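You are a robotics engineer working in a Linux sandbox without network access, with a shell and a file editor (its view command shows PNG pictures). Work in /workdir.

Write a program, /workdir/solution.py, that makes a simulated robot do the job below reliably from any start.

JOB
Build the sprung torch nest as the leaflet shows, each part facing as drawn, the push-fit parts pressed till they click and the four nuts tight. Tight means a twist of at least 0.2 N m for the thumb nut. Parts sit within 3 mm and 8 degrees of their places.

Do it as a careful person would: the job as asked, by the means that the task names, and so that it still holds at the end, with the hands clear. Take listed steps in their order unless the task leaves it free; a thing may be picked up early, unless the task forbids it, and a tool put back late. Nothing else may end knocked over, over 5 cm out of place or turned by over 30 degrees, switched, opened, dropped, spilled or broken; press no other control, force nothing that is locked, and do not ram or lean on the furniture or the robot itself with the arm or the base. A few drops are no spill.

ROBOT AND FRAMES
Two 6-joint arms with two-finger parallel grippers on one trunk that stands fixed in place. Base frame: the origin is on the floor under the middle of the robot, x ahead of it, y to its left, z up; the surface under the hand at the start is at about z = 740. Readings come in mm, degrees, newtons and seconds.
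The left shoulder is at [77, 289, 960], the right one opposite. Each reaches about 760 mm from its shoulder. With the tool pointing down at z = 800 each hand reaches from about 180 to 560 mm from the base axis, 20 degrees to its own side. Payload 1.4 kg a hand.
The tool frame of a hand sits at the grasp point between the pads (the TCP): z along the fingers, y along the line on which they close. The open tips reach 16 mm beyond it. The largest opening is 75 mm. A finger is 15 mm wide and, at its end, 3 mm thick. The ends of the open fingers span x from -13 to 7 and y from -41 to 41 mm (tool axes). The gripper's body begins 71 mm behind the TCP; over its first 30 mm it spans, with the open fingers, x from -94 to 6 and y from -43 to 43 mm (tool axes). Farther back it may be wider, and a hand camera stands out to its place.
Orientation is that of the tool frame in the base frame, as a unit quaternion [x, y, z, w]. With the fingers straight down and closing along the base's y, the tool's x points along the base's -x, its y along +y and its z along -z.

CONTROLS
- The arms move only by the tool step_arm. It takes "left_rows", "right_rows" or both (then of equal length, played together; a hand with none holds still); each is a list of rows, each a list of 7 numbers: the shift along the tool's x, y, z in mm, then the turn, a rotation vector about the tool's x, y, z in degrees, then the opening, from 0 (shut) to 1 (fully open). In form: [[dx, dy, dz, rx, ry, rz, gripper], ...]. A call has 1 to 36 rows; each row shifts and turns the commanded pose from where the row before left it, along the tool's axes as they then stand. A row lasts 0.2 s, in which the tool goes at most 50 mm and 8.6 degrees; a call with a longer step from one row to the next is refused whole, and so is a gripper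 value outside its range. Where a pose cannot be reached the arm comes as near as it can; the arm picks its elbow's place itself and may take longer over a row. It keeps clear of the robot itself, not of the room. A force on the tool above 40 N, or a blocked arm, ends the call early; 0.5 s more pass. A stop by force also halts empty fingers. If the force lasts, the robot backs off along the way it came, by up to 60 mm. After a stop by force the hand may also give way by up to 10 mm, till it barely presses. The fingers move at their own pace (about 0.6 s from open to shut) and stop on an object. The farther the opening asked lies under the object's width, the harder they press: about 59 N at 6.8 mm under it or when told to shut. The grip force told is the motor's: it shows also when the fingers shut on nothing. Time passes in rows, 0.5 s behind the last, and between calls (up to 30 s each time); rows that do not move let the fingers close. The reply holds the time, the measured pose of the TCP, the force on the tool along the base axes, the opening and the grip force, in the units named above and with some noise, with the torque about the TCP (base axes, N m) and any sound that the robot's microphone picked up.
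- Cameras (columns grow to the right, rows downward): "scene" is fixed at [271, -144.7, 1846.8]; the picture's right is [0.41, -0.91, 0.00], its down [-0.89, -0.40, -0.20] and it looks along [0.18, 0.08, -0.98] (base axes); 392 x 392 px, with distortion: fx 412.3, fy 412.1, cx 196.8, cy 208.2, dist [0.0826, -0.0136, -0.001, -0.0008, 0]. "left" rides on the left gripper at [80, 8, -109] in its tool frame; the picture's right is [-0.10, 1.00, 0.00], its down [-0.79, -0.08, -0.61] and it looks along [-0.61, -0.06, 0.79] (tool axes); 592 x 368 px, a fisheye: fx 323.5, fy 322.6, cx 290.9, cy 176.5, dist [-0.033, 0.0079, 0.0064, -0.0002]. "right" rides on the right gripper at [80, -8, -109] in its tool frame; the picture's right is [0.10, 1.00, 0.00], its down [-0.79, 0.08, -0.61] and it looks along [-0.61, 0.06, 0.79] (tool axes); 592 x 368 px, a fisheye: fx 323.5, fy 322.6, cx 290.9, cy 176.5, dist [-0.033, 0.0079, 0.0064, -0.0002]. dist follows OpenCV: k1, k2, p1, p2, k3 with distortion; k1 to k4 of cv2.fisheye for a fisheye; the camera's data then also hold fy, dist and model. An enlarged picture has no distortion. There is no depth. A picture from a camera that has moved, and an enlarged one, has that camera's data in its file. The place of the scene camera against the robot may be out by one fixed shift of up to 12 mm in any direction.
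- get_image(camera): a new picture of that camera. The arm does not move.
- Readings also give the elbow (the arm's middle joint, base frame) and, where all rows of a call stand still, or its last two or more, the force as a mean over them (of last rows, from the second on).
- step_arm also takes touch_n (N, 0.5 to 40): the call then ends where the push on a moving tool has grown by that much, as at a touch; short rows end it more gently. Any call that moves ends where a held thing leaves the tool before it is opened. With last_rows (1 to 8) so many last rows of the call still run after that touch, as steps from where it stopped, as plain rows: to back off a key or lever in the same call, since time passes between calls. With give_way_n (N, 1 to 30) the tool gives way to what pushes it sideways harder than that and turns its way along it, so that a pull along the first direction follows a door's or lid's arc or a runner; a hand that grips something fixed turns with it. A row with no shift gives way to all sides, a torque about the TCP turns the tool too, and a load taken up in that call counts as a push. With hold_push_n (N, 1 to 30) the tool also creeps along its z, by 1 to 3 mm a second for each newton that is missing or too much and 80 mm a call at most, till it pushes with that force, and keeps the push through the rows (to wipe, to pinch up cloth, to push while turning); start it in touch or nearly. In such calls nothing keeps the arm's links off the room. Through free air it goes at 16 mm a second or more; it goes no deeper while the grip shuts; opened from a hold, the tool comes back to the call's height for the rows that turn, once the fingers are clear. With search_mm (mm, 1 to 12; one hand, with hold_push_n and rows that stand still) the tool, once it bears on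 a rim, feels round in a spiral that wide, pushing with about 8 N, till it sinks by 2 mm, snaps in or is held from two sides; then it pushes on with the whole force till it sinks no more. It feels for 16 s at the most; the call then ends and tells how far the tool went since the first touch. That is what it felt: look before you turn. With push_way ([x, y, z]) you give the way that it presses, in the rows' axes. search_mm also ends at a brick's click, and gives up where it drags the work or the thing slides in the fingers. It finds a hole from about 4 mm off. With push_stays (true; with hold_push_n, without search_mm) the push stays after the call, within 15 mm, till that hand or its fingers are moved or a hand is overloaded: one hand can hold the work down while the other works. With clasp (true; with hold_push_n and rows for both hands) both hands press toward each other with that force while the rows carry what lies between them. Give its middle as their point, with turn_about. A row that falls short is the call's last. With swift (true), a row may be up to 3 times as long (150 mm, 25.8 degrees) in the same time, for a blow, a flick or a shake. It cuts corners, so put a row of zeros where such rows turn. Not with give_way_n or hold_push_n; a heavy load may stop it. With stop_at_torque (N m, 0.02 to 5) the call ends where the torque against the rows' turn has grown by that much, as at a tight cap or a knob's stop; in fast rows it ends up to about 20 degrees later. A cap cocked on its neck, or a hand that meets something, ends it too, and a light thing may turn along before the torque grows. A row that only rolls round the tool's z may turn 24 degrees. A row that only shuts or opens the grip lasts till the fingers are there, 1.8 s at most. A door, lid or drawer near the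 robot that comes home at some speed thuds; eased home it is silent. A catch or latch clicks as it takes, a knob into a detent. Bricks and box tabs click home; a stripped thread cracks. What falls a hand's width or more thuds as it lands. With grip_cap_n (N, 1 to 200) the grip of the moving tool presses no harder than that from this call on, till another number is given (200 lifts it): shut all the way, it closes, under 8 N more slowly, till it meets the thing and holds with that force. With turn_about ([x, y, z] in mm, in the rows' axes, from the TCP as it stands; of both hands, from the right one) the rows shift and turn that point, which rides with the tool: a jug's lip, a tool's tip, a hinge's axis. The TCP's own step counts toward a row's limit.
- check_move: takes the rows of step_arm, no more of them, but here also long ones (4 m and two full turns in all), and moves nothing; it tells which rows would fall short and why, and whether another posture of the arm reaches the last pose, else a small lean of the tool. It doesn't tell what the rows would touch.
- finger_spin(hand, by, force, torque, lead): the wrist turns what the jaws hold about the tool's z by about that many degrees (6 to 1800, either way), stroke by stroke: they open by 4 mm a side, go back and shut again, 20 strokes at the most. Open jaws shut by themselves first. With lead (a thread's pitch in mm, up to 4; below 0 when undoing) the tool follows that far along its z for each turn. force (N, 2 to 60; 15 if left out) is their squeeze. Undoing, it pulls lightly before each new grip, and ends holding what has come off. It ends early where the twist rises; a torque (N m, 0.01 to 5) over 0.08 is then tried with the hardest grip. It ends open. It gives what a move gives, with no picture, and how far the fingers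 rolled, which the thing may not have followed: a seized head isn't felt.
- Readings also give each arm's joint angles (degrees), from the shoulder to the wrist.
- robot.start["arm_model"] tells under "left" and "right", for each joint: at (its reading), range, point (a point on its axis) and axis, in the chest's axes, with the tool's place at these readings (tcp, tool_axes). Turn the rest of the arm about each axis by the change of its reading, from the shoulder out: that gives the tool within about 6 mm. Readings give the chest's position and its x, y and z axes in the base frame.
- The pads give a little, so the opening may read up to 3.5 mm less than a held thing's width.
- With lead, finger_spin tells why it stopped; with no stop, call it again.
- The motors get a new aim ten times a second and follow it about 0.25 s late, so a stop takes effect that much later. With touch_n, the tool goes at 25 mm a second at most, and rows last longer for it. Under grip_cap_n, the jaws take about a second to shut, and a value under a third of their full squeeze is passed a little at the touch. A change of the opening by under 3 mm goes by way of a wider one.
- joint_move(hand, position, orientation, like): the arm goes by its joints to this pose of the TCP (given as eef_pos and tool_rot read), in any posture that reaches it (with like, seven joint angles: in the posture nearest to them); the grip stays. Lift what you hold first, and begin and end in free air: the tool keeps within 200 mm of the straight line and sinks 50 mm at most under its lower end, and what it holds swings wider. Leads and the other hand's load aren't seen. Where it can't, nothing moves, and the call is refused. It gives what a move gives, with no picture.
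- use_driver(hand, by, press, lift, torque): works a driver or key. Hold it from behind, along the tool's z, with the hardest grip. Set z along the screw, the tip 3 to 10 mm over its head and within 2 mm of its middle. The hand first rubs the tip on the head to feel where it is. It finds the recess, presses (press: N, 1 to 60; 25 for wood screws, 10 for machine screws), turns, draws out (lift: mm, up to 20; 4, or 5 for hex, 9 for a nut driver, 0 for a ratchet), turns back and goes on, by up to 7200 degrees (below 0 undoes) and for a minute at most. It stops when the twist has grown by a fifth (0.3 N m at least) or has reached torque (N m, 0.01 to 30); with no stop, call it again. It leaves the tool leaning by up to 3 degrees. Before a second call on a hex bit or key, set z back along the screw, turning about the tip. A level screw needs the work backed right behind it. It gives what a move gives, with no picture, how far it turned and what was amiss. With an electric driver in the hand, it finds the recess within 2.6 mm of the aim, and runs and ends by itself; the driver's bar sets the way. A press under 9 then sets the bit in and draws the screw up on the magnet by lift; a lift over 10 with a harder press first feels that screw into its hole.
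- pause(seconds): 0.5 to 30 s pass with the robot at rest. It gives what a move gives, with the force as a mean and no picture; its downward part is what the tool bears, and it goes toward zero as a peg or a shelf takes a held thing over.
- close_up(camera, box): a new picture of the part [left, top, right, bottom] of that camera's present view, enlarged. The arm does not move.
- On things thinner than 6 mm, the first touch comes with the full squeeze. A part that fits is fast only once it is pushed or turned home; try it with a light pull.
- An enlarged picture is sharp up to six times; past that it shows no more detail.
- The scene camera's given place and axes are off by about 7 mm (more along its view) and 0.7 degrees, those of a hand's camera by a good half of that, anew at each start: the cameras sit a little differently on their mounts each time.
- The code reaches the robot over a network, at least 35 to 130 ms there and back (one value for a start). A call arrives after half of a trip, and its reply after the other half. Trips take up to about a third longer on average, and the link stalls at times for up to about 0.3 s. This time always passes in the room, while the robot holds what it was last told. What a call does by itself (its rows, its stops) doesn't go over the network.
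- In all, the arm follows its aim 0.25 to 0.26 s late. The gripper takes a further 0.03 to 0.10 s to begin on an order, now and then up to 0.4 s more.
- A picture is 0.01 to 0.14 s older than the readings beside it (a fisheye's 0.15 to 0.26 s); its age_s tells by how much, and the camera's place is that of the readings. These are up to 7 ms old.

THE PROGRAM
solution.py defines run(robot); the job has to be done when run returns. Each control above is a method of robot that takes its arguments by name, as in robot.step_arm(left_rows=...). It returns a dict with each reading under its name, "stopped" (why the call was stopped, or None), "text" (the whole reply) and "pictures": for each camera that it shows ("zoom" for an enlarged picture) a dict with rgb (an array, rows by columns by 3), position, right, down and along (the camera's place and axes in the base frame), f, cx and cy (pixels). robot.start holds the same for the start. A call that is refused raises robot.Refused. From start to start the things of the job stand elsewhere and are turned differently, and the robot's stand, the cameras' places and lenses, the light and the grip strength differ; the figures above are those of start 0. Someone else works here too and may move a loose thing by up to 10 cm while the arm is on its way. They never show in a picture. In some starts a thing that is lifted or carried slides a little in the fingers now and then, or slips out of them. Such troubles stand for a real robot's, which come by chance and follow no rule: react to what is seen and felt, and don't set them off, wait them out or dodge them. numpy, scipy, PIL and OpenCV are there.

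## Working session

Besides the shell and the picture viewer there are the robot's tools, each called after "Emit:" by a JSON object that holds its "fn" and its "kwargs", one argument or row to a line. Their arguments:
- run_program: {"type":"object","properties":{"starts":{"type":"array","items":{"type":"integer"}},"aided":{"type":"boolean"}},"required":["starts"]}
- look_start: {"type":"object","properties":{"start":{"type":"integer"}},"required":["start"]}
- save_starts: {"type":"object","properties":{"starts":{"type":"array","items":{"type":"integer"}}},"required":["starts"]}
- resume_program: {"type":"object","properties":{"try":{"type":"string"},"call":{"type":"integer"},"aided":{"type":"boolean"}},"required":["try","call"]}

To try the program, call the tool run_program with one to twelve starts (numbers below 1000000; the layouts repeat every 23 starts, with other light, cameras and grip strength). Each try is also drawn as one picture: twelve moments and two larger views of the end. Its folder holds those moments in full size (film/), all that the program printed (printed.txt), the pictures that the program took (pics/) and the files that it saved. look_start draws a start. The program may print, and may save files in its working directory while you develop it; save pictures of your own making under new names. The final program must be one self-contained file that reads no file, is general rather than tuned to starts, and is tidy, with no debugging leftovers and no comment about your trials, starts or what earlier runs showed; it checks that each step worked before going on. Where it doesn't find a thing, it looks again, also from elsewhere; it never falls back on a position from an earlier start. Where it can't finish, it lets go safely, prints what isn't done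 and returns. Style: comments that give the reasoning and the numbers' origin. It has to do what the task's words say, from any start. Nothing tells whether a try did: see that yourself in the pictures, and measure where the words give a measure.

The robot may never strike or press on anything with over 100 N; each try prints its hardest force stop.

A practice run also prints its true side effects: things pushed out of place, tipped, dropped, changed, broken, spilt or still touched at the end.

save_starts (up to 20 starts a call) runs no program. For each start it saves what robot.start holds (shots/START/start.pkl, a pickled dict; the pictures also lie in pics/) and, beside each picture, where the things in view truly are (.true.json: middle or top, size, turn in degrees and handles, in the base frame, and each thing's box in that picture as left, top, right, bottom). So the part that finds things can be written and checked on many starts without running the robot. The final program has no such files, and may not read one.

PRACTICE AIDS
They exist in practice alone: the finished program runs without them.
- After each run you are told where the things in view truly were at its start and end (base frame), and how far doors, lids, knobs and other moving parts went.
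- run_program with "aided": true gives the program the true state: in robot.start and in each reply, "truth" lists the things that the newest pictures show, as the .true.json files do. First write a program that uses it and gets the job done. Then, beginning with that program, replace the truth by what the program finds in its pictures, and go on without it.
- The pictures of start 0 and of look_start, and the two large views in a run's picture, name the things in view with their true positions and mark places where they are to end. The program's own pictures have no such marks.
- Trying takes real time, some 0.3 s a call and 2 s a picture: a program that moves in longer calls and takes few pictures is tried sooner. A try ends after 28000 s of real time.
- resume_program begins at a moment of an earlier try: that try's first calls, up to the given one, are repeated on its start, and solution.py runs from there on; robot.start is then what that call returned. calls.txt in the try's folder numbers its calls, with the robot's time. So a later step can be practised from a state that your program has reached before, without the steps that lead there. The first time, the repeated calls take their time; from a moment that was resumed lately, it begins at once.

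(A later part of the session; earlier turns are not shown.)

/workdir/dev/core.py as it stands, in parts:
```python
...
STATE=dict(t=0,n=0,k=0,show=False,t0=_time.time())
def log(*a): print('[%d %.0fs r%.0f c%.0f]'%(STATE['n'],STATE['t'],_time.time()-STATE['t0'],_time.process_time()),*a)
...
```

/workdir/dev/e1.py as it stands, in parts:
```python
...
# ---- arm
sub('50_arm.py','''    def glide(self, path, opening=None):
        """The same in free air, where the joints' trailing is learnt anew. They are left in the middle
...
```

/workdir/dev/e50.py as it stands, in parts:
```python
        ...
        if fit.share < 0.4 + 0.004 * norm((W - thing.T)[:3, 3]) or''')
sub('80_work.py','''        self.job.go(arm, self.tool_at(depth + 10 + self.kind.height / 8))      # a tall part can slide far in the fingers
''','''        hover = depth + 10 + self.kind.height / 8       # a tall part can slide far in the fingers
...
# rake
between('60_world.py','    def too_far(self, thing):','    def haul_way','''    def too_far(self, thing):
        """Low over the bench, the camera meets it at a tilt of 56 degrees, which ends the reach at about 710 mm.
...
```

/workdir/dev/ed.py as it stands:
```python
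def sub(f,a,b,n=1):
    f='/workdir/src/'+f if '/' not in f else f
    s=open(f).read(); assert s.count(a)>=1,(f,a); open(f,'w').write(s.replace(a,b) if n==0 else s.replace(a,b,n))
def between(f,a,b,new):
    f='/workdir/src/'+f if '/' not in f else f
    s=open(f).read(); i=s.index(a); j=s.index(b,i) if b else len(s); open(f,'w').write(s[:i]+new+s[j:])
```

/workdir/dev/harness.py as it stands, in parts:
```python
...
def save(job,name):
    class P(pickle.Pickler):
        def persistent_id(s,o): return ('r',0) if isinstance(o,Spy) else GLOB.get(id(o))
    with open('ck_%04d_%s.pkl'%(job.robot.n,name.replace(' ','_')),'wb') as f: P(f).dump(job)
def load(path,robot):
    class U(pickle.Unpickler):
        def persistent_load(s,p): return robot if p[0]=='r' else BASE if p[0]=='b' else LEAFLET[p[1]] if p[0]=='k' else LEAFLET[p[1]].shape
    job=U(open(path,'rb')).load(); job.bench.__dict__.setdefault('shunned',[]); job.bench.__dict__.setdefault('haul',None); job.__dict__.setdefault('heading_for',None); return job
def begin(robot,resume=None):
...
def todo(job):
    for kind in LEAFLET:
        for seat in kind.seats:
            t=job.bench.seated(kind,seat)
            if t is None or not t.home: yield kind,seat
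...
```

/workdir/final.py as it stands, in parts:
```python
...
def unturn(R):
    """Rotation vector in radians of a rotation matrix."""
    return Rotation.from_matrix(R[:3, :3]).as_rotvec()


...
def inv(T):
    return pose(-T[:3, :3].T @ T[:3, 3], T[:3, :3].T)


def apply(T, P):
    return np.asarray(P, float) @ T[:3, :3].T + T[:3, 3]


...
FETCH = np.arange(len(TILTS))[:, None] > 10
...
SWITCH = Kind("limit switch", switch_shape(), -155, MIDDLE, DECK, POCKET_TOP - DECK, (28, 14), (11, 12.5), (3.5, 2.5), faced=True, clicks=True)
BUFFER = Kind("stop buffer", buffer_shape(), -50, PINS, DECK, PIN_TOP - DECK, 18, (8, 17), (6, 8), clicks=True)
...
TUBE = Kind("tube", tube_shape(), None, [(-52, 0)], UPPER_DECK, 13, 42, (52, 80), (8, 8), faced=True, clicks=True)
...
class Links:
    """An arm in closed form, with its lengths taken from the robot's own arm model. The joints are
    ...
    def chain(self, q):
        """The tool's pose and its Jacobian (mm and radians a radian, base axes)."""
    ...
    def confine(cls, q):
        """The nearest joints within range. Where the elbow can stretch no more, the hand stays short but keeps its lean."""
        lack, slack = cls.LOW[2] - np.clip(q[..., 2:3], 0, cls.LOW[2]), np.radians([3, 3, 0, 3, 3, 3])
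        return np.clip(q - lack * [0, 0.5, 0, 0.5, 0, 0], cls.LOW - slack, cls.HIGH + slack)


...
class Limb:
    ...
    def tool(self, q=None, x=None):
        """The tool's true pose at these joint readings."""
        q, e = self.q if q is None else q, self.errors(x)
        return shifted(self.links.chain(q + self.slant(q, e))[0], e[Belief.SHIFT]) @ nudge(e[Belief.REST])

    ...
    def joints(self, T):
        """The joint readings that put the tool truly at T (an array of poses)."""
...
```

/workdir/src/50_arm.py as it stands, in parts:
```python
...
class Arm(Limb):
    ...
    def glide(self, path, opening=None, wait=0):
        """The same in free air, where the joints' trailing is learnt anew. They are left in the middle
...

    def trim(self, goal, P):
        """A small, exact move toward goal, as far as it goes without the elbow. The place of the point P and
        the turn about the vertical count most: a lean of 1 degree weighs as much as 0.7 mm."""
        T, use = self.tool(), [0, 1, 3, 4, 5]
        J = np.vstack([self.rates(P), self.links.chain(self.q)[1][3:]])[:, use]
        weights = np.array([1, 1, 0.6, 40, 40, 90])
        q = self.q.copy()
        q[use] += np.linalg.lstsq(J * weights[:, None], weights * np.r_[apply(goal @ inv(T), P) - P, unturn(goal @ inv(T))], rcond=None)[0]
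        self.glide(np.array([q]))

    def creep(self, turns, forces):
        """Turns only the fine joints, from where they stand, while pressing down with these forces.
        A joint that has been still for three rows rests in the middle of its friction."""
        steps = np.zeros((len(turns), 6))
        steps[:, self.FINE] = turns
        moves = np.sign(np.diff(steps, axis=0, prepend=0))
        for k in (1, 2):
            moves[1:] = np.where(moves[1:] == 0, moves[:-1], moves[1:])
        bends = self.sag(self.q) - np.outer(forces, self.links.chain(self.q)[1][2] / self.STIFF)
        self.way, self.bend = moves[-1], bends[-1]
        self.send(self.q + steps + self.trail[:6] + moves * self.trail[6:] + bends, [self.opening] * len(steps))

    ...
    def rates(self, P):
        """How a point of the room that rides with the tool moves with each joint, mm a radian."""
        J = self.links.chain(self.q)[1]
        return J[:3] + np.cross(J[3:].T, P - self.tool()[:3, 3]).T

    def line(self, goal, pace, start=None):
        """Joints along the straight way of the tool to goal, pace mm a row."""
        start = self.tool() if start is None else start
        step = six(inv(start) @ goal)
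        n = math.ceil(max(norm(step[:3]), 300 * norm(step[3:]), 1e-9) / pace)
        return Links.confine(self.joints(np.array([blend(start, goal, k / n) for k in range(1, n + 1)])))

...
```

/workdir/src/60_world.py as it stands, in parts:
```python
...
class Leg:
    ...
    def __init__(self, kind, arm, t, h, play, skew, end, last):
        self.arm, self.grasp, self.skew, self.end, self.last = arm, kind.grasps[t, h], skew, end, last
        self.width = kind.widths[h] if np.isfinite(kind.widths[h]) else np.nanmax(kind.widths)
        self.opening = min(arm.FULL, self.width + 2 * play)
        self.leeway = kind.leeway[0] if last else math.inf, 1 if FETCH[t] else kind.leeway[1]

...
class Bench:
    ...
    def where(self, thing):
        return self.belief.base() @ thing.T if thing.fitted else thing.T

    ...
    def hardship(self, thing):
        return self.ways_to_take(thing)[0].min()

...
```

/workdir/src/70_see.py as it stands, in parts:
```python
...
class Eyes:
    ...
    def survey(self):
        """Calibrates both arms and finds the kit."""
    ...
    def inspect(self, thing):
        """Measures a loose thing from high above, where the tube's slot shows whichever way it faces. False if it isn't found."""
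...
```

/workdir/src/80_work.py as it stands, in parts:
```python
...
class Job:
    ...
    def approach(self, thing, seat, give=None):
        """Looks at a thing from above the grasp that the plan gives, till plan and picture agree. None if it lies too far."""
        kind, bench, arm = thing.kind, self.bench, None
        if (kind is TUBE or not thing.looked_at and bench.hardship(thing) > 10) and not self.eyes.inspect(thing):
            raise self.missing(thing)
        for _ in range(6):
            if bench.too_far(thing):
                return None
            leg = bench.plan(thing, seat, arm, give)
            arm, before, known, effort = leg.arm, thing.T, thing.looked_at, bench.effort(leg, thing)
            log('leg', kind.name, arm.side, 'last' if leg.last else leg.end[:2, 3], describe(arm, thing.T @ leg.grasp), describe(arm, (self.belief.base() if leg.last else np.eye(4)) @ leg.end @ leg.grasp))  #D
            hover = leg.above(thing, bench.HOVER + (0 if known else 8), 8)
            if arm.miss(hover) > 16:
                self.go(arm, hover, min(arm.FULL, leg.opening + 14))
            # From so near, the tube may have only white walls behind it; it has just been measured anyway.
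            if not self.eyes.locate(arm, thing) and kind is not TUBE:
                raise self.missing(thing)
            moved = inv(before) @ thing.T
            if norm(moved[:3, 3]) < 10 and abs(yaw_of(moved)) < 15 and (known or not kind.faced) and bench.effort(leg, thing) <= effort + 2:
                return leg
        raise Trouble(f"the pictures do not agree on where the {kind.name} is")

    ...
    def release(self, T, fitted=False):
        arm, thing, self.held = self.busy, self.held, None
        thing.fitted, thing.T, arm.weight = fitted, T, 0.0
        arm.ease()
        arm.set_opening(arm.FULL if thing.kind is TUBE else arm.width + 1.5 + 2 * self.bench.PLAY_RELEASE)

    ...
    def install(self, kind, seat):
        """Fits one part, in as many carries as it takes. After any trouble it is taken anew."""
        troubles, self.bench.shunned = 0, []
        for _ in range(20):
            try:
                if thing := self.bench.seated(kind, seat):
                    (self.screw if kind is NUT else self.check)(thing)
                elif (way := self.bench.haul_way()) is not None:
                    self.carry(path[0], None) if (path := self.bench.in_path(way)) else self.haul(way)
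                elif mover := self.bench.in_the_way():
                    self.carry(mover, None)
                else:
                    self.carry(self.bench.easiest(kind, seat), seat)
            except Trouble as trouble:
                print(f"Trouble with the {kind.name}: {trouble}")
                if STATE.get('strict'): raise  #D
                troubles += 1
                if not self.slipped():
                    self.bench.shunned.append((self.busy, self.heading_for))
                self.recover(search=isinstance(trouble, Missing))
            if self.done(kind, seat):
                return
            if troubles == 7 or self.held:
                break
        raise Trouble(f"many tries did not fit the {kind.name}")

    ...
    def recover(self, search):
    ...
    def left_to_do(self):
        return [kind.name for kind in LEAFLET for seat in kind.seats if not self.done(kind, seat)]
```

```bash
cd /workdir/runs/052_start67; grep -n "leg guide bush right last (644,-405)" -B3 -A75 out.txt | cut -c1-150
```

```text
286-[373 655s r928 c49] examine guide bush 0.92 [-0.7  0.   1.1  0.5  0.3  0. ]
287-[373 655s r928 c49] leg guide bush right last (643,-402) h-20 t35 q[-8 60 54 30  8 12] (588,22) h37 t35 q[32 64 34 45 -1 -2]
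288-[375 661s r933 c49] locate guide bush [0.93] [-0.75 -6.84 -2.4 ] z -2.4 yaw 0 lean 0.2
289:[375 661s r935 c51] leg guide bush right last (644,-405) h-60 t40 q[-4 67 41 45 34 51] (587,21) h37 t40 q[32 58 48 32 -2 -2]
290-[377 666s r940 c51] locate guide bush [0.88] [0.67 0.36 0.36] z -2.0 yaw 0 lean 0.2
291-[381 671s r945 c51] in hand guide bush 0.83 [-0.1 -0.6 -0.4 -0.1  0.1  0. ]
292-[381 671s r945 c51]   at grasp [ 1.1  3.5 -5.  -0.  -0.4 -0.2] [ 3.49 -3.94  3.22]
293-[384 674s r948 c52] in hand guide bush 0.82 [-0.  -0.  -0.2 -0.2  0.2  0. ]
294-[384 674s r948 c52]   at grasp [ 1.6  3.5 -4.6  0.2 -0.3 -0.2] [ 3.4  -4.12  2.49]
295-[387 677s r952 c52] in hand guide bush 0.8 [-0.2  0.1 -0.2 -0.2  0.1  0. ]
296-[387 677s r952 c52]   at grasp [ 3.1  3.5 -2.8 -0.1 -0.3 -0.6] [ 3.52 -4.1   0.14]
297-[390 680s r955 c52] in hand guide bush 0.81 [ 0.  -0.1  0.  -0.2  0.1 -0. ]
298-[390 680s r955 c52]   at grasp [ 3.3  3.7 -2.6 -0.  -0.4 -0.4] [ 3.7  -4.07 -0.1 ]
299-[393 682s r958 c52] in hand guide bush 0.81 [ 0.3 -0.   0.3 -0.2  0.  -0. ]
300-[393 682s r958 c52]   at grasp [ 3.7  3.7 -2.3 -0.1 -0.3 -0.4] [ 3.72 -4.25 -0.56]
301-[396 685s r962 c52] in hand guide bush 0.83 [-0.2 -0.1 -0.1 -0.1  0.1 -0. ]
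302-[396 685s r962 c52]   at grasp [ 4.5  3.4 -1.6 -0.3 -0.2 -0.4] [ 3.47 -4.45 -1.65]
303-[399 688s r965 c52] in hand guide bush 0.81 [ 0.2 -0.1  0.2 -0.2  0.1 -0. ]
304-[399 688s r965 c52]   at grasp [ 4.6  3.6 -1.7 -0.2 -0.3 -0.4] [ 3.65 -4.61 -1.64]
305-Trouble with the guide bush: the fingers do not come to the guide bush
306-[402 695s r971 c54] leg guide bush right last (643,-409) h-20 t35 q[-9 60 54 29  8 11] (588,22) h37 t35 q[32 63 35 44 -2 -2]
307-[404 701s r976 c55] locate guide bush [0.93] [-0.59 -0.86 -0.52] z -2.8 yaw 0 lean 0.3
308-[408 707s r981 c55] in hand guide bush 0.33 [-1.9  0.8  1.3  0.  -0.3  0. ]
309-Trouble with the guide bush: the guide bush is not where it should be
310-[438 760s r1023 c55] nest 0.65 [-1.7 -0.8 -4.3 -0.1  1.3  0.1]
311-[438 760s r1025 c58] tube [(0.7, 0.72, array([ 444., -308.])), (0.23, 0.61, array([ 816., -432.])), (0.46, 0.56, array([744.,  32.])), (0.25, 0.55
312-[438 760s r1025 c58] ring [(0.89, 0.89, array([ 676., -252.]))]
313-[438 760s r1025 c58] sensor [(0.59, 0.75, array([488., 100.]))]
314-[438 760s r1026 c58] thumb nut [(0.81, 0.67, array([ 600., -248.])), (0.74, 0.65, array([ 640., -324.])), (0.66, 0.57, array([ 376., -252.])), (0.
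315-[438 760s r1027 c59] guide bush [(0.49, 0.74, array([744.,  88.])), (0.85, 0.66, array([ 644., -400.])), (0.45, 0.65, array([740., 120.])), (0.53,
316-[438 760s r1027 c59] stock [('plate', array([0., 0.])), ('limit switch', array([0., 0.])), ('stop buffer', array([-52.,   0.])), ('stop buffer', a
317-[438 760s r1028 c61] leg guide bush right last (639,-396) h-40 t40 q[-5 58 59 26 23 31] (587,21) h47 t40 q[ 31  59  47  34  -9 -10]
318-[440 770s r1034 c61] locate guide bush [0.85] [ 5.37 -8.81 -1.59] z -1.6 yaw 0 lean 0.2
319-[440 770s r1036 c62] leg guide bush right last (644,-404) h-40 t40 q[-6 60 56 27 23 30] (587,21) h47 t40 q[ 31  59  47  34  -9 -10]
320-[441 770s r1037 c63] locate guide bush [0.84] [ 0.12 -0.16 -0.27] z -1.9 yaw 0 lean 0.2
321-[445 777s r1042 c63] in hand guide bush 0.78 [ 2.3 -0.3 -0.7 -0.2  0.1 -0. ]
322-[445 777s r1042 c63]   at grasp [ 2.9  5.2 -6.5 -0.7 -0.2 -0.5] [ 5.32 -6.38  3.13]
323-[448 780s r1044 c63] in hand guide bush 0.8 [ 1.   0.9  0.3 -0.2  0.1 -0. ]
324-[448 780s r1044 c63]   at grasp [ 2.7  5.5 -3.6 -0.8 -0.5 -0.4] [ 5.63 -4.29  1.13]
325-[451 783s r1048 c63] in hand guide bush 0.8 [ 0.3  0.3 -0.3 -0.2  0.2 -0. ]
326-[451 783s r1048 c63]   at grasp [ 2.4  5.5 -3.3 -1.  -0.6 -0.4] [ 5.68 -3.85  1.  ]
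327-[454 785s r1051 c63] in hand guide bush 0.81 [ 0.4  0.4  0.  -0.3  0.1 -0. ]
328-[454 785s r1051 c63]   at grasp [ 2.6  5.5 -2.3 -0.9 -0.8 -0.3] [ 5.67 -3.34  0.17]
329-[457 788s r1054 c63] in hand guide bush 0.81 [-0.1  0.2 -0.1 -0.3  0.  -0. ]
330-[457 788s r1054 c63]   at grasp [ 2.8  5.3 -2.4 -0.8 -0.7 -0.3] [ 5.47 -3.52  0.14]
331-[460 791s r1056 c63] in hand guide bush 0.81 [ 0.3  0.3  0.  -0.2  0.1 -0. ]
332-[460 791s r1056 c63]   at grasp [ 2.6  5.4 -1.5 -1.  -0.8 -0.3] [ 5.66 -2.82 -0.41]
333-[463 793s r1060 c64] in hand guide bush 0.81 [ 0.1 -0.1  0.1 -0.3  0.1 -0. ]
334-[463 793s r1060 c64]   at grasp [ 2.6  5.5 -1.5 -0.9 -0.8 -0.3] [ 5.69 -2.82 -0.4 ]
335-Trouble with the guide bush: the fingers do not come to the guide bush
336-[466 800s r1065 c64] leg guide bush right last (648,-403) h-40 t40 q[-6 61 54 28 23 30] (587,21) h47 t40 q[ 31  59  47  34  -9 -10]
337-[468 805s r1068 c64] locate guide bush [0.85] [-0.11 -0.1   0.57] z -1.9 yaw 0 lean 0.2
338-[472 810s r1073 c64] in hand guide bush 0.83 [ 0.3 -0.2 -0.6 -0.2  0.1 -0. ]
339-[472 810s r1073 c64]   at grasp [ 1.5  5.5 -2.5 -0.5 -0.1 -0.4] [ 5.64 -2.78  0.95]
340-[475 813s r1076 c64] in hand guide bush 0.83 [ 0.1 -0.  -0.1 -0.2  0.1 -0. ]
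341-[475 813s r1076 c64]   at grasp [ 1.7  5.5 -2.6 -0.6 -0.1 -0.5] [ 5.62 -2.96  0.95]
342-[478 815s r1079 c64] in hand guide bush 0.82 [-0.   0.  -0.1 -0.2  0.1 -0. ]
343-[478 815s r1079 c64]   at grasp [ 1.7  5.5 -2.6 -0.5 -0.1 -0.4] [ 5.63 -2.95  0.93]
344-[481 818s r1082 c64] in hand guide bush 0.83 [ 0.   0.1  0.2 -0.2  0.1 -0. ]
345-[481 818s r1082 c64]   at grasp [ 2.   5.5 -2.3 -0.5  0.  -0.4] [ 5.63 -3.02  0.48]
346-[484 821s r1085 c65] in hand guide bush 0.83 [-0.1  0.2  0.1 -0.2  0.1 -0. ]
347-[484 821s r1085 c65]   at grasp [ 1.9  5.5 -1.9 -0.5 -0.1 -0.4] [ 5.62 -2.61  0.25]
348-[487 824s r1088 c65] in hand guide bush 0.81 [-0.  -0.   0.1 -0.3  0.1 -0. ]
349-[487 824s r1088 c65]   at grasp [ 2.   5.5 -1.9 -0.4 -0.1 -0.4] [ 5.54 -2.69  0.16]
350-[490 826s r1091 c65] in hand guide bush 0.83 [ 0.2  0.   0.1 -0.3  0.1 -0. ]
351-[490 826s r1091 c65]   at grasp [ 2.2  5.5 -1.5 -0.7 -0.  -0.4] [ 5.61 -2.64 -0.23]
352-Trouble with the guide bush: the fingers do not come to the guide bush
353-[493 834s r1095 c65] leg guide bush right last (648,-405) h-20 t40 q[-8 58 61 20  9 12] (587,21) h47 t40 q[ 31  59  47  34  -9 -10]
354-[495 838s r1099 c65] locate guide bush [0.94] [-0.23 -0.   -0.53] z -2.8 yaw 0 lean 0.4
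355-[499 844s r1104 c65] in hand guide bush 0.82 [ 0.1  0.4  0.  -0.2  0.  -0. ]
356-[499 844s r1104 c65]   at grasp [ 4.1  3.6  0.9 -1.2  0.7 -0.8] [ 3.82 -2.73 -3.37]
357-[502 846s r1107 c65] in hand guide bush 0.83 [-0.   0.2  0.  -0.2 -0.1 -0. ]
358-[502 846s r1107 c65]   at grasp [ 4.1  3.6  1.2 -1.3  0.5 -0.9] [ 3.83 -2.43 -3.6 ]
359-[505 849s r1110 c66] in hand guide bush 0.83 [ 0.4 -0.2  0.4 -0.2 -0.1 -0. ]
360-[505 849s r1110 c66]   at grasp [ 3.8  3.7  1.5 -1.2  0.2 -0.8] [ 3.99 -2.   -3.68]
361-[508 852s r1112 c66] in hand guide bush 0.82 [-0.1 -0.1 -0.1 -0.2 -0.  -0. ]
362-[508 852s r1112 c66]   at grasp [ 4.   3.7  1.3 -1.3  0.5 -0.9] [ 3.93 -2.31 -3.61]
363-[511 855s r1115 c66] in hand guide bush 0.82 [ 0.   0.2  0.1 -0.2 -0.1 -0. ]
364-[511 855s r1115 c66]   at grasp [ 3.9  3.7  1.5 -1.3  0.4 -0.9] [ 3.94 -2.08 -3.72]
```

```bash
cd /workdir/dev; cat tx.py; python3 tx.py 052_start67 374 392 | cut -c1-200; grep -n "at grasp.*15.6" ../runs/044_start17/out.txt | head -2;  grep -n "at grasp.* 9.1" ../runs/044_start19/out.txt | head -2; sed -n '/^#382 /,/^#383 /p' ../runs/052_start67/texts.txt
```

```text
import sys,re
# tx.py run from to: compact call list
t=open('/workdir/runs/%s/texts.txt'%sys.argv[1]).read(); a,b=int(sys.argv[2]),int(sys.argv[3])
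for blk in t.split('\n#')[0:]:
    blk=blk.lstrip('#'); n=int(blk.split()[0])
    if a<=n<=b:
        head=blk.split('\n')[0]; side='left' if 'left' in head else 'right'
        if 'step_arm' not in head: continue
        g=lambda k:(re.search(side+'_'+k+r': (.*)',blk) or [0,''])[1]
        rest=[l[:70] for l in blk.split('\n') if l.startswith(('stopped','heard')) or 'reach' in l]
        print(n,side[0],re.search(r'rows.: (\d+)',head)[1],g('eef_pos'),'F',g('wrist_force'),'M',g('moment'),'w',g('gripper_width'),*rest)
374 r 20 [634.5, -390.8, 811.9] F [-1.3, 2.4, 1.1] M [-0.29, 0.0, 0.1] w 48.4
376 r 13 [633.0, -393.9, 790.2] F [-5.1, 0.6, -0.3] M [0.01, -0.07, 0.02] w 48.4
378 r 5 [636.9, -397.6, 788.6] F [-11.5, 1.3, 0.9] M [-0.04, -0.05, 0.02] w 34.0
379 r 9 [641.0, -398.6, 774.8] F [-0.7, 2.6, 2.6] M [-0.22, -0.03, -0.02] w 34.0
382 r 4 [640.8, -398.5, 773.9] F [-5.9, 1.5, 0.4] M [-0.2, 0.0, 0.01] w 34.0
385 r 4 [640.8, -398.4, 771.5] F [1.9, 0.8, 0.3] M [-0.2, 0.12, 0.02] w 34.0
388 r 4 [641.0, -398.5, 771.2] F [2.3, 2.7, 0.8] M [-0.3, 0.12, -0.01] w 34.0
391 r 4 [641.1, -398.3, 771.1] F [8.2, 1.5, 0.9] M [-0.26, 0.09, -0.04] w 34.0
96:[139 286s r432 c68]   at grasp [-7.7  3.2 -3.2 -1.1 -4.9  1. ] [3.5  1.72 9.14]
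#382 step_arm {'right_rows': 4}
time: 673.0
left_eef_pos: [297.9, 269.7, 989.4]
left_tool_rot: [0.011, 0.999, 0.001, 0.031]
left_wrist_force: [-1.0, -0.7, -0.7]
left_moment: [0.01, -0.01, 0.03]
left_gripper_width: 41.9
left_finger_force: 0.1
left_joint angles: [6.6, -0.7, 0.0, 102.7, 74.5, 90.6, 5.4]
left_elbow: [75.3, 297.4, 1224.3]
right_eef_pos: [640.8, -398.5, 773.9]
right_tool_rot: [0.49, 0.792, -0.17, 0.322]
right_wrist_force: [-5.9, 1.5, 0.4]
right_moment: [-0.2, 0.0, 0.01]
right_gripper_width: 34.0
right_finger_force: 0.0
right_joint angles: [-3.3, 66.7, 0.0, 53.8, 32.2, 124.3, 51.6]
right_elbow: [322.3, -318.1, 1064.5]
right joints allow a turn about the tool's z of: [60.0, -170.0]
chest position: [0.1, -0.2, 959.9]
chest axes: [[1.0, 0.0, 0.0], [0.0, 1.0, 0.0], [0.0, 0.0, 1.0]]
#383 pause {'seconds': 0.5}
```

```bash
cd /workdir/dev; cat > t43.py <<'E'
from harness import *
for run in ('052_start67','044_start17','044_start19','042_start49','052_start66'):
    for f in sorted(glob.glob('/workdir/runs/%s/ck_*.pkl'%run))[::3]:
        try: j=load(f,None)
        except Exception as e: print(f,e); break
        print(f.split('runs/')[1][:24],*[np.degrees(a.trail).round(2) for a in j.arms[1:]])
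E
python3 t43.py; grep -n "at grasp.*15\.[0-9]" ../runs/044_start17/out.txt | head -3
```

```text
052_start67/ck_0022_surv [ 0.13  0.02 -0.1  -0.23 -0.03  0.1   0.39  0.71  0.45  0.24  0.48  0.34]
052_start67/ck_0104_stop [ 0.08 -0.55  0.2   0.02 -0.09 -0.1   0.42  0.8   0.49  0.37  0.44  0.35]
052_start67/ck_0175_blue [ 0.09 -0.58  0.2  -0.08  0.05  0.01  0.43  0.86  0.49  0.4   0.44  0.34]
052_start67/ck_0313_guid [ 0.11 -0.48  0.49 -0.49  0.02 -0.23  0.45  0.89  0.5   0.43  0.44  0.33]
052_start67/ck_0570_guid [ 0.32 -0.62  0.97 -0.5  -0.22 -0.24  0.53  0.89  0.5   0.43  0.43  0.34]
052_start67/ck_1161_thum [ 0.58 -0.37  0.6  -0.16 -0.38 -0.27  0.52  0.96  0.48  0.41  0.43  0.34]
052_start67/ck_1413_ring [ 0.35 -0.89  0.44 -0.3  -0.24 -0.33  0.51  0.96  0.47  0.41  0.44  0.34]
044_start17/ck_0022_surv [ 0.09 -0.04  0.03  0.02  0.1   0.06  0.28  0.63  0.52  0.41  0.25  0.27]
044_start17/ck_0213_stop [ 0.14  0.02 -0.86 -2.53  0.19  0.5   0.41  0.79  0.44  0.46  0.28  0.35]
044_start17/ck_0311_blue [ 0.15 -0.32  0.57 -3.16  0.08  0.59  0.41  0.84  0.54  0.49  0.3   0.35]
044_start19/ck_0048_surv [ 0.01  0.01 -0.01 -0.05  0.1  -0.07  0.25  0.76  0.56  0.28  0.27  0.32]
042_start49/ck_0021_surv [ 0.09 -0.19  0.18 -0.14  0.12  0.05  0.26  0.7   0.4   0.34  0.36  0.31]
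042_start49/ck_0113_stop [-0.08 -0.05 -0.03 -0.13  0.16  0.03  0.3   0.85  0.41  0.47  0.3   0.31]
042_start49/ck_0194_blue [-0.07  0.14 -0.36 -0.03  0.14  0.01  0.29  0.91  0.44  0.47  0.29  0.28]
042_start49/ck_0305_guid [-0.29  0.02 -0.09 -0.2  -0.03 -0.12  0.29  0.93  0.44  0.45  0.32  0.26]
042_start49/ck_0428_guid [-0.18 -0.24 -0.32 -0.02 -0.13 -0.36  0.31  0.92  0.44  0.53  0.37  0.26]
042_start49/ck_0911_thum [-0.01 -0.3   0.42 -0.53 -0.04 -0.32  0.32  0.94  0.43  0.51  0.37  0.26]
042_start49/ck_1163_ring [-0.08  0.22  0.64 -0.73 -0.04 -0.34  0.31  0.95  0.41  0.52  0.38  0.26]
052_start66/ck_0022_surv [ 0.06 -0.25  0.03 -0.08 -0.09  0.08  0.28  0.72  0.31  0.29  0.42  0.3 ]
052_start66/ck_0082_stop [-0.12  0.33 -0.01 -0.16 -0.14 -0.02  0.31  0.9   0.43  0.35  0.42  0.32]
052_start66/ck_0166_blue [-0.18  0.21 -0.48 -0.12 -0.08 -0.22  0.34  0.89  0.45  0.36  0.44  0.34]
052_start66/ck_0282_guid [-0.13  0.23 -0.95  0.33 -0.04 -0.18  0.34  0.9   0.46  0.37  0.44  0.35]
052_start66/ck_0360_guid [-0.05  0.31 -0.98  0.11 -0.04 -0.23  0.34  0.9   0.47  0.38  0.45  0.35]
052_start66/ck_0841_thum [-0.02  0.95 -1.96  0.69  0.04 -0.02  0.33  0.96  0.46  0.38  0.43  0.35]
052_start66/ck_1063_ring [-0.03  0.45 -0.97 -0.11  0.12  0.31  0.32  0.96  0.48  0.39  0.43  0.37]
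244:[321 620s r930 c108]   at grasp [-17.7   0.1  -3.4   0.2  -4.5   1. ] [ 0.04 10.98 15.56]
246:[324 623s r934 c108]   at grasp [-17.6   0.1  -3.5   0.4  -4.4   0.9] [ 0.06 10.77 15.55]
248:[327 626s r938 c108]   at grasp [-16.9   0.1  -3.8   0.3  -4.1   0.9] [ 0.03  9.99 15.26]
```

```bash
cd /workdir/dev; python3 - <<'E'
from ed import *
between('50_arm.py','    def trim(self, goal, P):','    def creep(','''    def trim(self, goal, P):
        """A small, exact move toward goal, without the elbow unless the arm's stretch is out by over 4 mm. The place of
        the point P and the turn about the vertical count most: a lean of 1 degree weighs as much as 0.7 mm."""
        T, start, use = self.tool(), self.q, [0, 1, 3, 4, 5]
        q = Links.confine(self.joints(goal[None])[0])
        if abs(math.cos(q[2] / 2) - math.cos(start[2] / 2)) * self.links.lengths[1:3].sum() > 4:
            self.glide(self.line(goal, 2))
            return
        J = np.vstack([self.rates(P), self.links.chain(start)[1][3:]])[:, use]
        weights, step = np.array([1, 1, 0.6, 40, 40, 90]), np.zeros(6)
        step[use] = np.linalg.lstsq(J * weights[:, None], weights * np.r_[apply(goal @ inv(T), P) - P, unturn(goal @ inv(T))], rcond=None)[0]
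        self.glide(np.array([start + step]))
        for urge in (1, 2, 3):          # friction changes with the posture, so a joint that hasn't stirred is asked for more
            stuck = (np.abs(step) > 5 * self.LEAST) & (np.abs(self.q - start) < 0.3 * np.abs(step))
            if stuck.any():
                log('  stuck', urge, np.degrees(step * stuck))  #D
                self.glide(np.array([np.where(stuck, start + step + urge * np.clip(step, -self.DRAG, self.DRAG) * 0.7, self.q)]))

''')
sub('60_world.py','1 if FETCH[t] else kind.leeway[1]','1 if FETCH[t] and kind is not TUBE else kind.leeway[1]')
sub('80_work.py','if (kind is TUBE or not thing.looked_at and bench.hardship(thing) > 10) and not self.eyes.inspect(thing):','if not thing.looked_at and (kind is TUBE or bench.hardship(thing) > 10) and not self.eyes.inspect(thing):')
sub('80_work.py','''        thing.fitted, thing.T, arm.weight = fitted, T, 0.0
''','''        thing.fitted, thing.T, arm.weight = fitted, T, 0.0
        thing.looked_at &= thing.kind is not TUBE       # no near look would show how its slot has turned meanwhile
''')
sub('80_work.py','for _ in range(20):\n            try:\n                if thing :=','for _ in range(30):\n            try:\n                if thing :=')
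sub('80_work.py','troubles == 7','troubles == 10')
E
cat > quick.py <<'E'
import sys; sys.path.insert(0,'/workdir/dev')
from harness import *
def run(robot):
    core.NUT_HOME+=5; Job.FIRM=-1
    job=begin(robot); kind=SWITCH
    try:
        job.eyes.survey(); save(job,'survey')
        for kind,seat in todo(job):
            if os.path.exists('/workdir/abort') or time.time()-STATE['t0']>2700: break
            job.install(kind,seat); save(job,kind.name)
    except Trouble: traceback.print_exc(file=sys.stdout)
    except Exception:
        traceback.print_exc(file=sys.stdout)
        if kind in (SWITCH,BUFFER): open('/workdir/abort','w')
    try: job.recover(False)
    except Exception: traceback.print_exc(file=sys.stdout)
    log('END',job.left_to_do())
E
sed -n 1,176p ../src/70_see.py
```

```text
# ---------------------------------------------------------------- finding things

def likeness(hues, hue):
    """How well colours match a part's, 0 to 1. A colour is given against the bench's as the
    logarithms of red over green, of blue over green, and of green."""
    red, blue, bright = np.moveaxis(hues, -1, 0)
    if hue is None:                     # white: 0.06 redder than the mint bench, and no darker
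        return np.clip((red - 0.02) / 0.025, 0, 1) * np.clip((bright + 0.25) / 0.2, 0, 1) * (red < 0.2) * (blue > -0.08)
    off = np.abs(wrap(np.degrees(np.arctan2(blue, red)) - hue))
    band = 7 if -90 < hue < -60 else 14         # brass and yellow lie only 10 degrees apart
    return np.clip((np.hypot(red, blue) - 0.12) / 0.15, 0, 1) * np.clip(2 - 2 * off / band, 0, 1)


def bareness(hues):
    return np.clip((0.05 - hues[..., 0]) / 0.02, 0, 1) * (np.hypot(hues[..., 0], hues[..., 1]) < 0.1)


def log_colours(view):
    L = np.log(view.rgb + 8)
    return np.dstack([L[..., 0] - L[..., 1], L[..., 2] - L[..., 1], L[..., 1]])


class Shot:
    """A hand camera's whole picture, with the posture in which it was taken."""

    def __init__(self, arm, pic):
        self.arm, self.q, self.view = arm, arm.q.copy(), View(pic)
        self.fingers = gripper_shape(arm.width), inv(arm.mount())
        self.veil = np.where(self.view.silhouette(*self.fingers, 5), 0, 1e4).astype(np.float32)     # how far each pixel can see

    def camera(self, x=None):
        return self.arm.tool(self.q, x) @ self.arm.mount(x)

    def read(self, P, image):
        """An image's values where these points of the room show, and which of them do show."""
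        Y = apply(inv(self.camera()), P)
        u = self.view.pixel(Y)
        shown = self.view.inside(u) & (Y[..., 2] > 20) & (View.sample(self.veil, u) > np.linalg.norm(Y, axis=-1))
        return View.sample(image, u), shown

    def shows(self, shape, T):
        """The share of a thing's edges that lie in the picture and not behind the hand."""
        return self.read(apply(T, shape.edges[::20, :3]), self.view.rgb)[1].mean()

    def hues(self):
        """Colours against the bench's, which fills most of the space in front of the robot.
        Brightness is taken against the bench nearby, as lamps and shadows vary it."""
        hues = log_colours(self.view)
        values, shown = self.read(plane(300, 700, -300, 300, 12, 0), hues)
        hues -= np.median(values[shown], 0)
        bare = ((np.hypot(hues[..., 0], hues[..., 1]) < 0.05) & (hues[..., 2] > -0.5)).astype(np.float32)
        hues[..., 2] -= cv2.GaussianBlur(hues[..., 2] * bare, (0, 0), 15) / (cv2.GaussianBlur(bare, (0, 0), 15) + 0.01)
        return hues

    def search(self, shape, T, span, cover=(), scales=(1,), best=2):
        """The best fit of a large thing that may be far from T."""
        fits, cover = [], [self.fingers] + [(s, inv(self.camera()) @ W) for s, W in cover]
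        for scale in scales:
            start = inv(self.camera()) @ T
            start[:3, 3] *= scale
            fits += [refine([self.view], shape, S, [30, 30, 30, 6, 6, 6], cover, 8) for S in slide(self.view, shape, start, span, cover, best)]
        return max(fits, key=lambda f: f.share)


def plane(x0, x1, y0, y1, step, height):
    X, Y = np.meshgrid(np.arange(x0, x1, step), np.arange(y0, y1, step), indexing="ij")
    return np.stack([X, Y, np.full(X.shape, TABLE + height)], -1)


class Map:
    """The bench from above as a set of pictures shows it, as far as the arms reach."""
    CELL = 4.0
    AREA = (200, 840, -540, 440, CELL)

    def __init__(self, shots):
        self.shots, self.grid = shots, plane(*self.AREA, 0)
        self.hues, self.layers = [s.hues() for s in shots], {}

    def hide(self, shape, T):
        """What lies behind a large thing is unknown, not absent."""
        for shot in self.shots:
            S = inv(shot.camera()) @ T
            nearest = np.linalg.norm(apply(S, np.vstack(shape.skins)), axis=1).min()
            np.minimum(shot.veil, nearest, out=shot.veil, where=shot.view.silhouette(shape, S, 2))
        self.layers = {}

    def layer(self, height, measure):
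        """The mean of a measure of colour over the pictures that show each cell; near ones count more."""
        if height not in self.layers:
            P = self.grid + UP * height
            reads = [s.read(P, hues) for s, hues in zip(self.shots, self.hues)]
            self.layers[height] = [(values, shown * 300 ** 2 / ((P - s.camera()[:3, 3]) ** 2).sum(-1))
                                   for s, (values, shown) in zip(self.shots, reads)]
        seen = self.layers[height]
        return (sum(measure(values) * w for values, w in seen) / (sum(w for _, w in seen) + 0.15)).astype(np.float32)

    def mean_over(self, layer, inside):
        """The layer's mean over the region inside(x, y) round each cell."""
        k = np.arange(-38, 39) * self.CELL
        region = inside(*np.meshgrid(k, k, indexing="ij")).astype(np.float32)
        return cv2.filter2D(layer, -1, region / region.sum(), borderType=cv2.BORDER_CONSTANT)

    @staticmethod
    def peaks(score, apart, most):
        tops = np.argwhere(score >= cv2.dilate(score, np.ones((apart, apart))))
        return sorted(map(tuple, tops), key=lambda k: -score[k])[:most]

    def slabs(self, most):
        """Likely poses of the base and the plate: dark oblongs with bright bench round them."""
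        dark = self.layer(8, lambda hues: np.clip(-(hues[..., 2] + 0.35) / 0.15, -1, 1))
        yaws, scores = np.arange(0, 180, 6), []
        for yaw in np.radians(yaws):
            def out(x, y):
                return np.maximum(np.abs(x * math.cos(yaw) + y * math.sin(yaw)) - 105, np.abs(y * math.cos(yaw) - x * math.sin(yaw)) - 50)
            scores.append(self.mean_over(dark, lambda x, y: out(x, y) < 0) - self.mean_over(dark, lambda x, y: np.abs(out(x, y) - 24) < 12))
        scores = np.array(scores)
        return [pose(self.grid[k], yaw=yaws[scores[(slice(None), *k)].argmax()]) for k in self.peaks(scores.max(0), 19, most)]

    def candidates(self, kind):
        """Likely places of a small part, best first: its colour stands there at all its heights,
        has bare bench round it and has the part's outline."""
        r, white = min(kind.radius, np.nanmin(kind.widths) / 2 + 2), kind.hue is None
        inner = r - 7 if kind is RING else 0
        heights = {TUBE: (12, 22, 45, 70), BUSH: (12,), SWITCH: (6, 12)}.get(kind, [z for z in (6, 12, 22) if z < kind.height])
        layers = [self.layer(z, lambda hues: likeness(hues, kind.hue)) for z in heights]
        score = np.min([self.mean_over(m, lambda x, y: (np.hypot(x, y) >= inner) & (np.hypot(x, y) <= r)) for m in layers], 0)

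        def round_about(layer, way=0, wide=180):
            return self.mean_over(layer, lambda x, y: (np.abs(np.hypot(x, y) - kind.radius - 13) < 6)
                                  & (np.abs(wrap(np.degrees(np.arctan2(y, x)) - way)) <= wide))
        # A wall or a neighbour may fill a quarter of the surroundings.
        alike = np.sort([round_about(layers[0], way, 23) for way in range(0, 360, 45)], 0)[:6].mean(0)
        bare = round_about(self.layer(6, bareness)) / (round_about(self.layer(6, lambda hues: 1)) + 0.01)
        score = (score - alike * (1.5 if kind is BUSH else 0.5)) * np.clip((bare - 0.15) / 0.3, 0, 1)
        # The look-alikes (another kit's caps and washers, the walls, the leaflet) match by a little less than this.
        least = {RED: 0.68, BLUE: 0.68, RING: 0.6, TUBE: 0.52, BUSH: 0.61}.get(kind, 0.3)
        found = [((self.edge_match if white else self.colour_match)(kind, pose(self.grid[k])), k)
                 for k in self.peaks(score, 1 + 2 * int(kind.radius / 3), len(kind.seats) + 4 + 7 * white) if score[k] > (0.3 if white else 0.18)]
        log(kind.name, [(round(float(m), 2), round(float(score[k]), 2), self.grid[k][:2]) for m, k in found])  #D
        return [pose(self.grid[k]) for match, k in sorted(found, key=lambda c: -c[0] ** 2 * score[c[1]]) if match > least]

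    def showing(self, kind, T):
        """The pictures in which a part at T would show, nearest first, each with its pose, its pixels and the hidden ones."""
        for shot, hues in sorted(zip(self.shots, self.hues), key=lambda pair: norm((pair[0].camera() - T)[:3, 3])):
            S = inv(shot.camera()) @ T
            mask, hidden = shot.view.silhouette(kind.shape, S), shot.veil < norm(apply(S, UP * kind.height / 2))
            if mask.sum() >= 60 and (mask & hidden).sum() < 0.25 * mask.sum():
                yield shot, hues, S, mask, hidden

    def edge_match(self, kind, T):
        """The share of a white part's edges that the best two pictures show; its colour is also the walls'."""
        shares = []
        for shot, _, S, _, _ in itertools.islice((s for s in self.showing(kind, T) if s[0].shows(kind.shape, T) > 0.6), 4):
            near = slide(shot.view, kind.shape, S, 8, [shot.fingers])[0]
            shares.append(refine([shot.view], kind.shape, near, [8, 8, 2, 1, 1, 0.1], [shot.fingers], 2, S).share)
        return float(np.mean(sorted(shares + [0.35])[-2:]))

    def colour_match(self, kind, T):
        """The intersection over the union of a part's outline with its colour, in the best three pictures."""
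        scores = []
        for shot, hues, _, mask, hidden in self.showing(kind, T):
            x, y, w, h = cv2.boundingRect(mask.astype(np.uint8))
            window = np.s_[max(0, y - 7):y + h + 7, max(0, x - 7):x + w + 7]
            colour = ((likeness(hues[window], kind.hue) > 0.4) & ~hidden[window]).astype(np.float32)
            common = cv2.matchTemplate(colour, mask[y:y + h, x:x + w].astype(np.float32), cv2.TM_CCORR).max()
            scores.append(common / (mask.sum() + colour.sum() - common))
        return float(np.mean(sorted(scores)[-3:])) if scores else 0.3


class Eyes:
    # Viewpoints for the left hand (place, heading, tilt), mirrored for the right. They stay 190 mm over
    # the bench and no farther out than the shoulders, as nothing is known yet of walls or tall things.
    TOUR = [((300, 240, 950), 0, 3), ((480, 240, 965), 0, 15), ((430, 170, 930), -45, 25), ((490, 60, 965), -15, 22), ((330, 50, 950), -15, 8)]
    DETOUR = [((275, 110, 930), -15, -8), ((400, 130, 930), 45, 8), ((510, 150, 930), 25, 20), ((515, 240, 930), -15, 14),
              ((420, 270, 935), -30, 0), ((330, 250, 930), -70, 0)]
```

```bash
cd /workdir; rm -f abort; cp dev/quick.py solution.py; cd dev; python3 -c "import harness"; df -h /workdir | tail -1; du -sh /workdir/runs
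```

```text
/dev/vda        252G   12G   70G  15% /
11G	/workdir/runs
```

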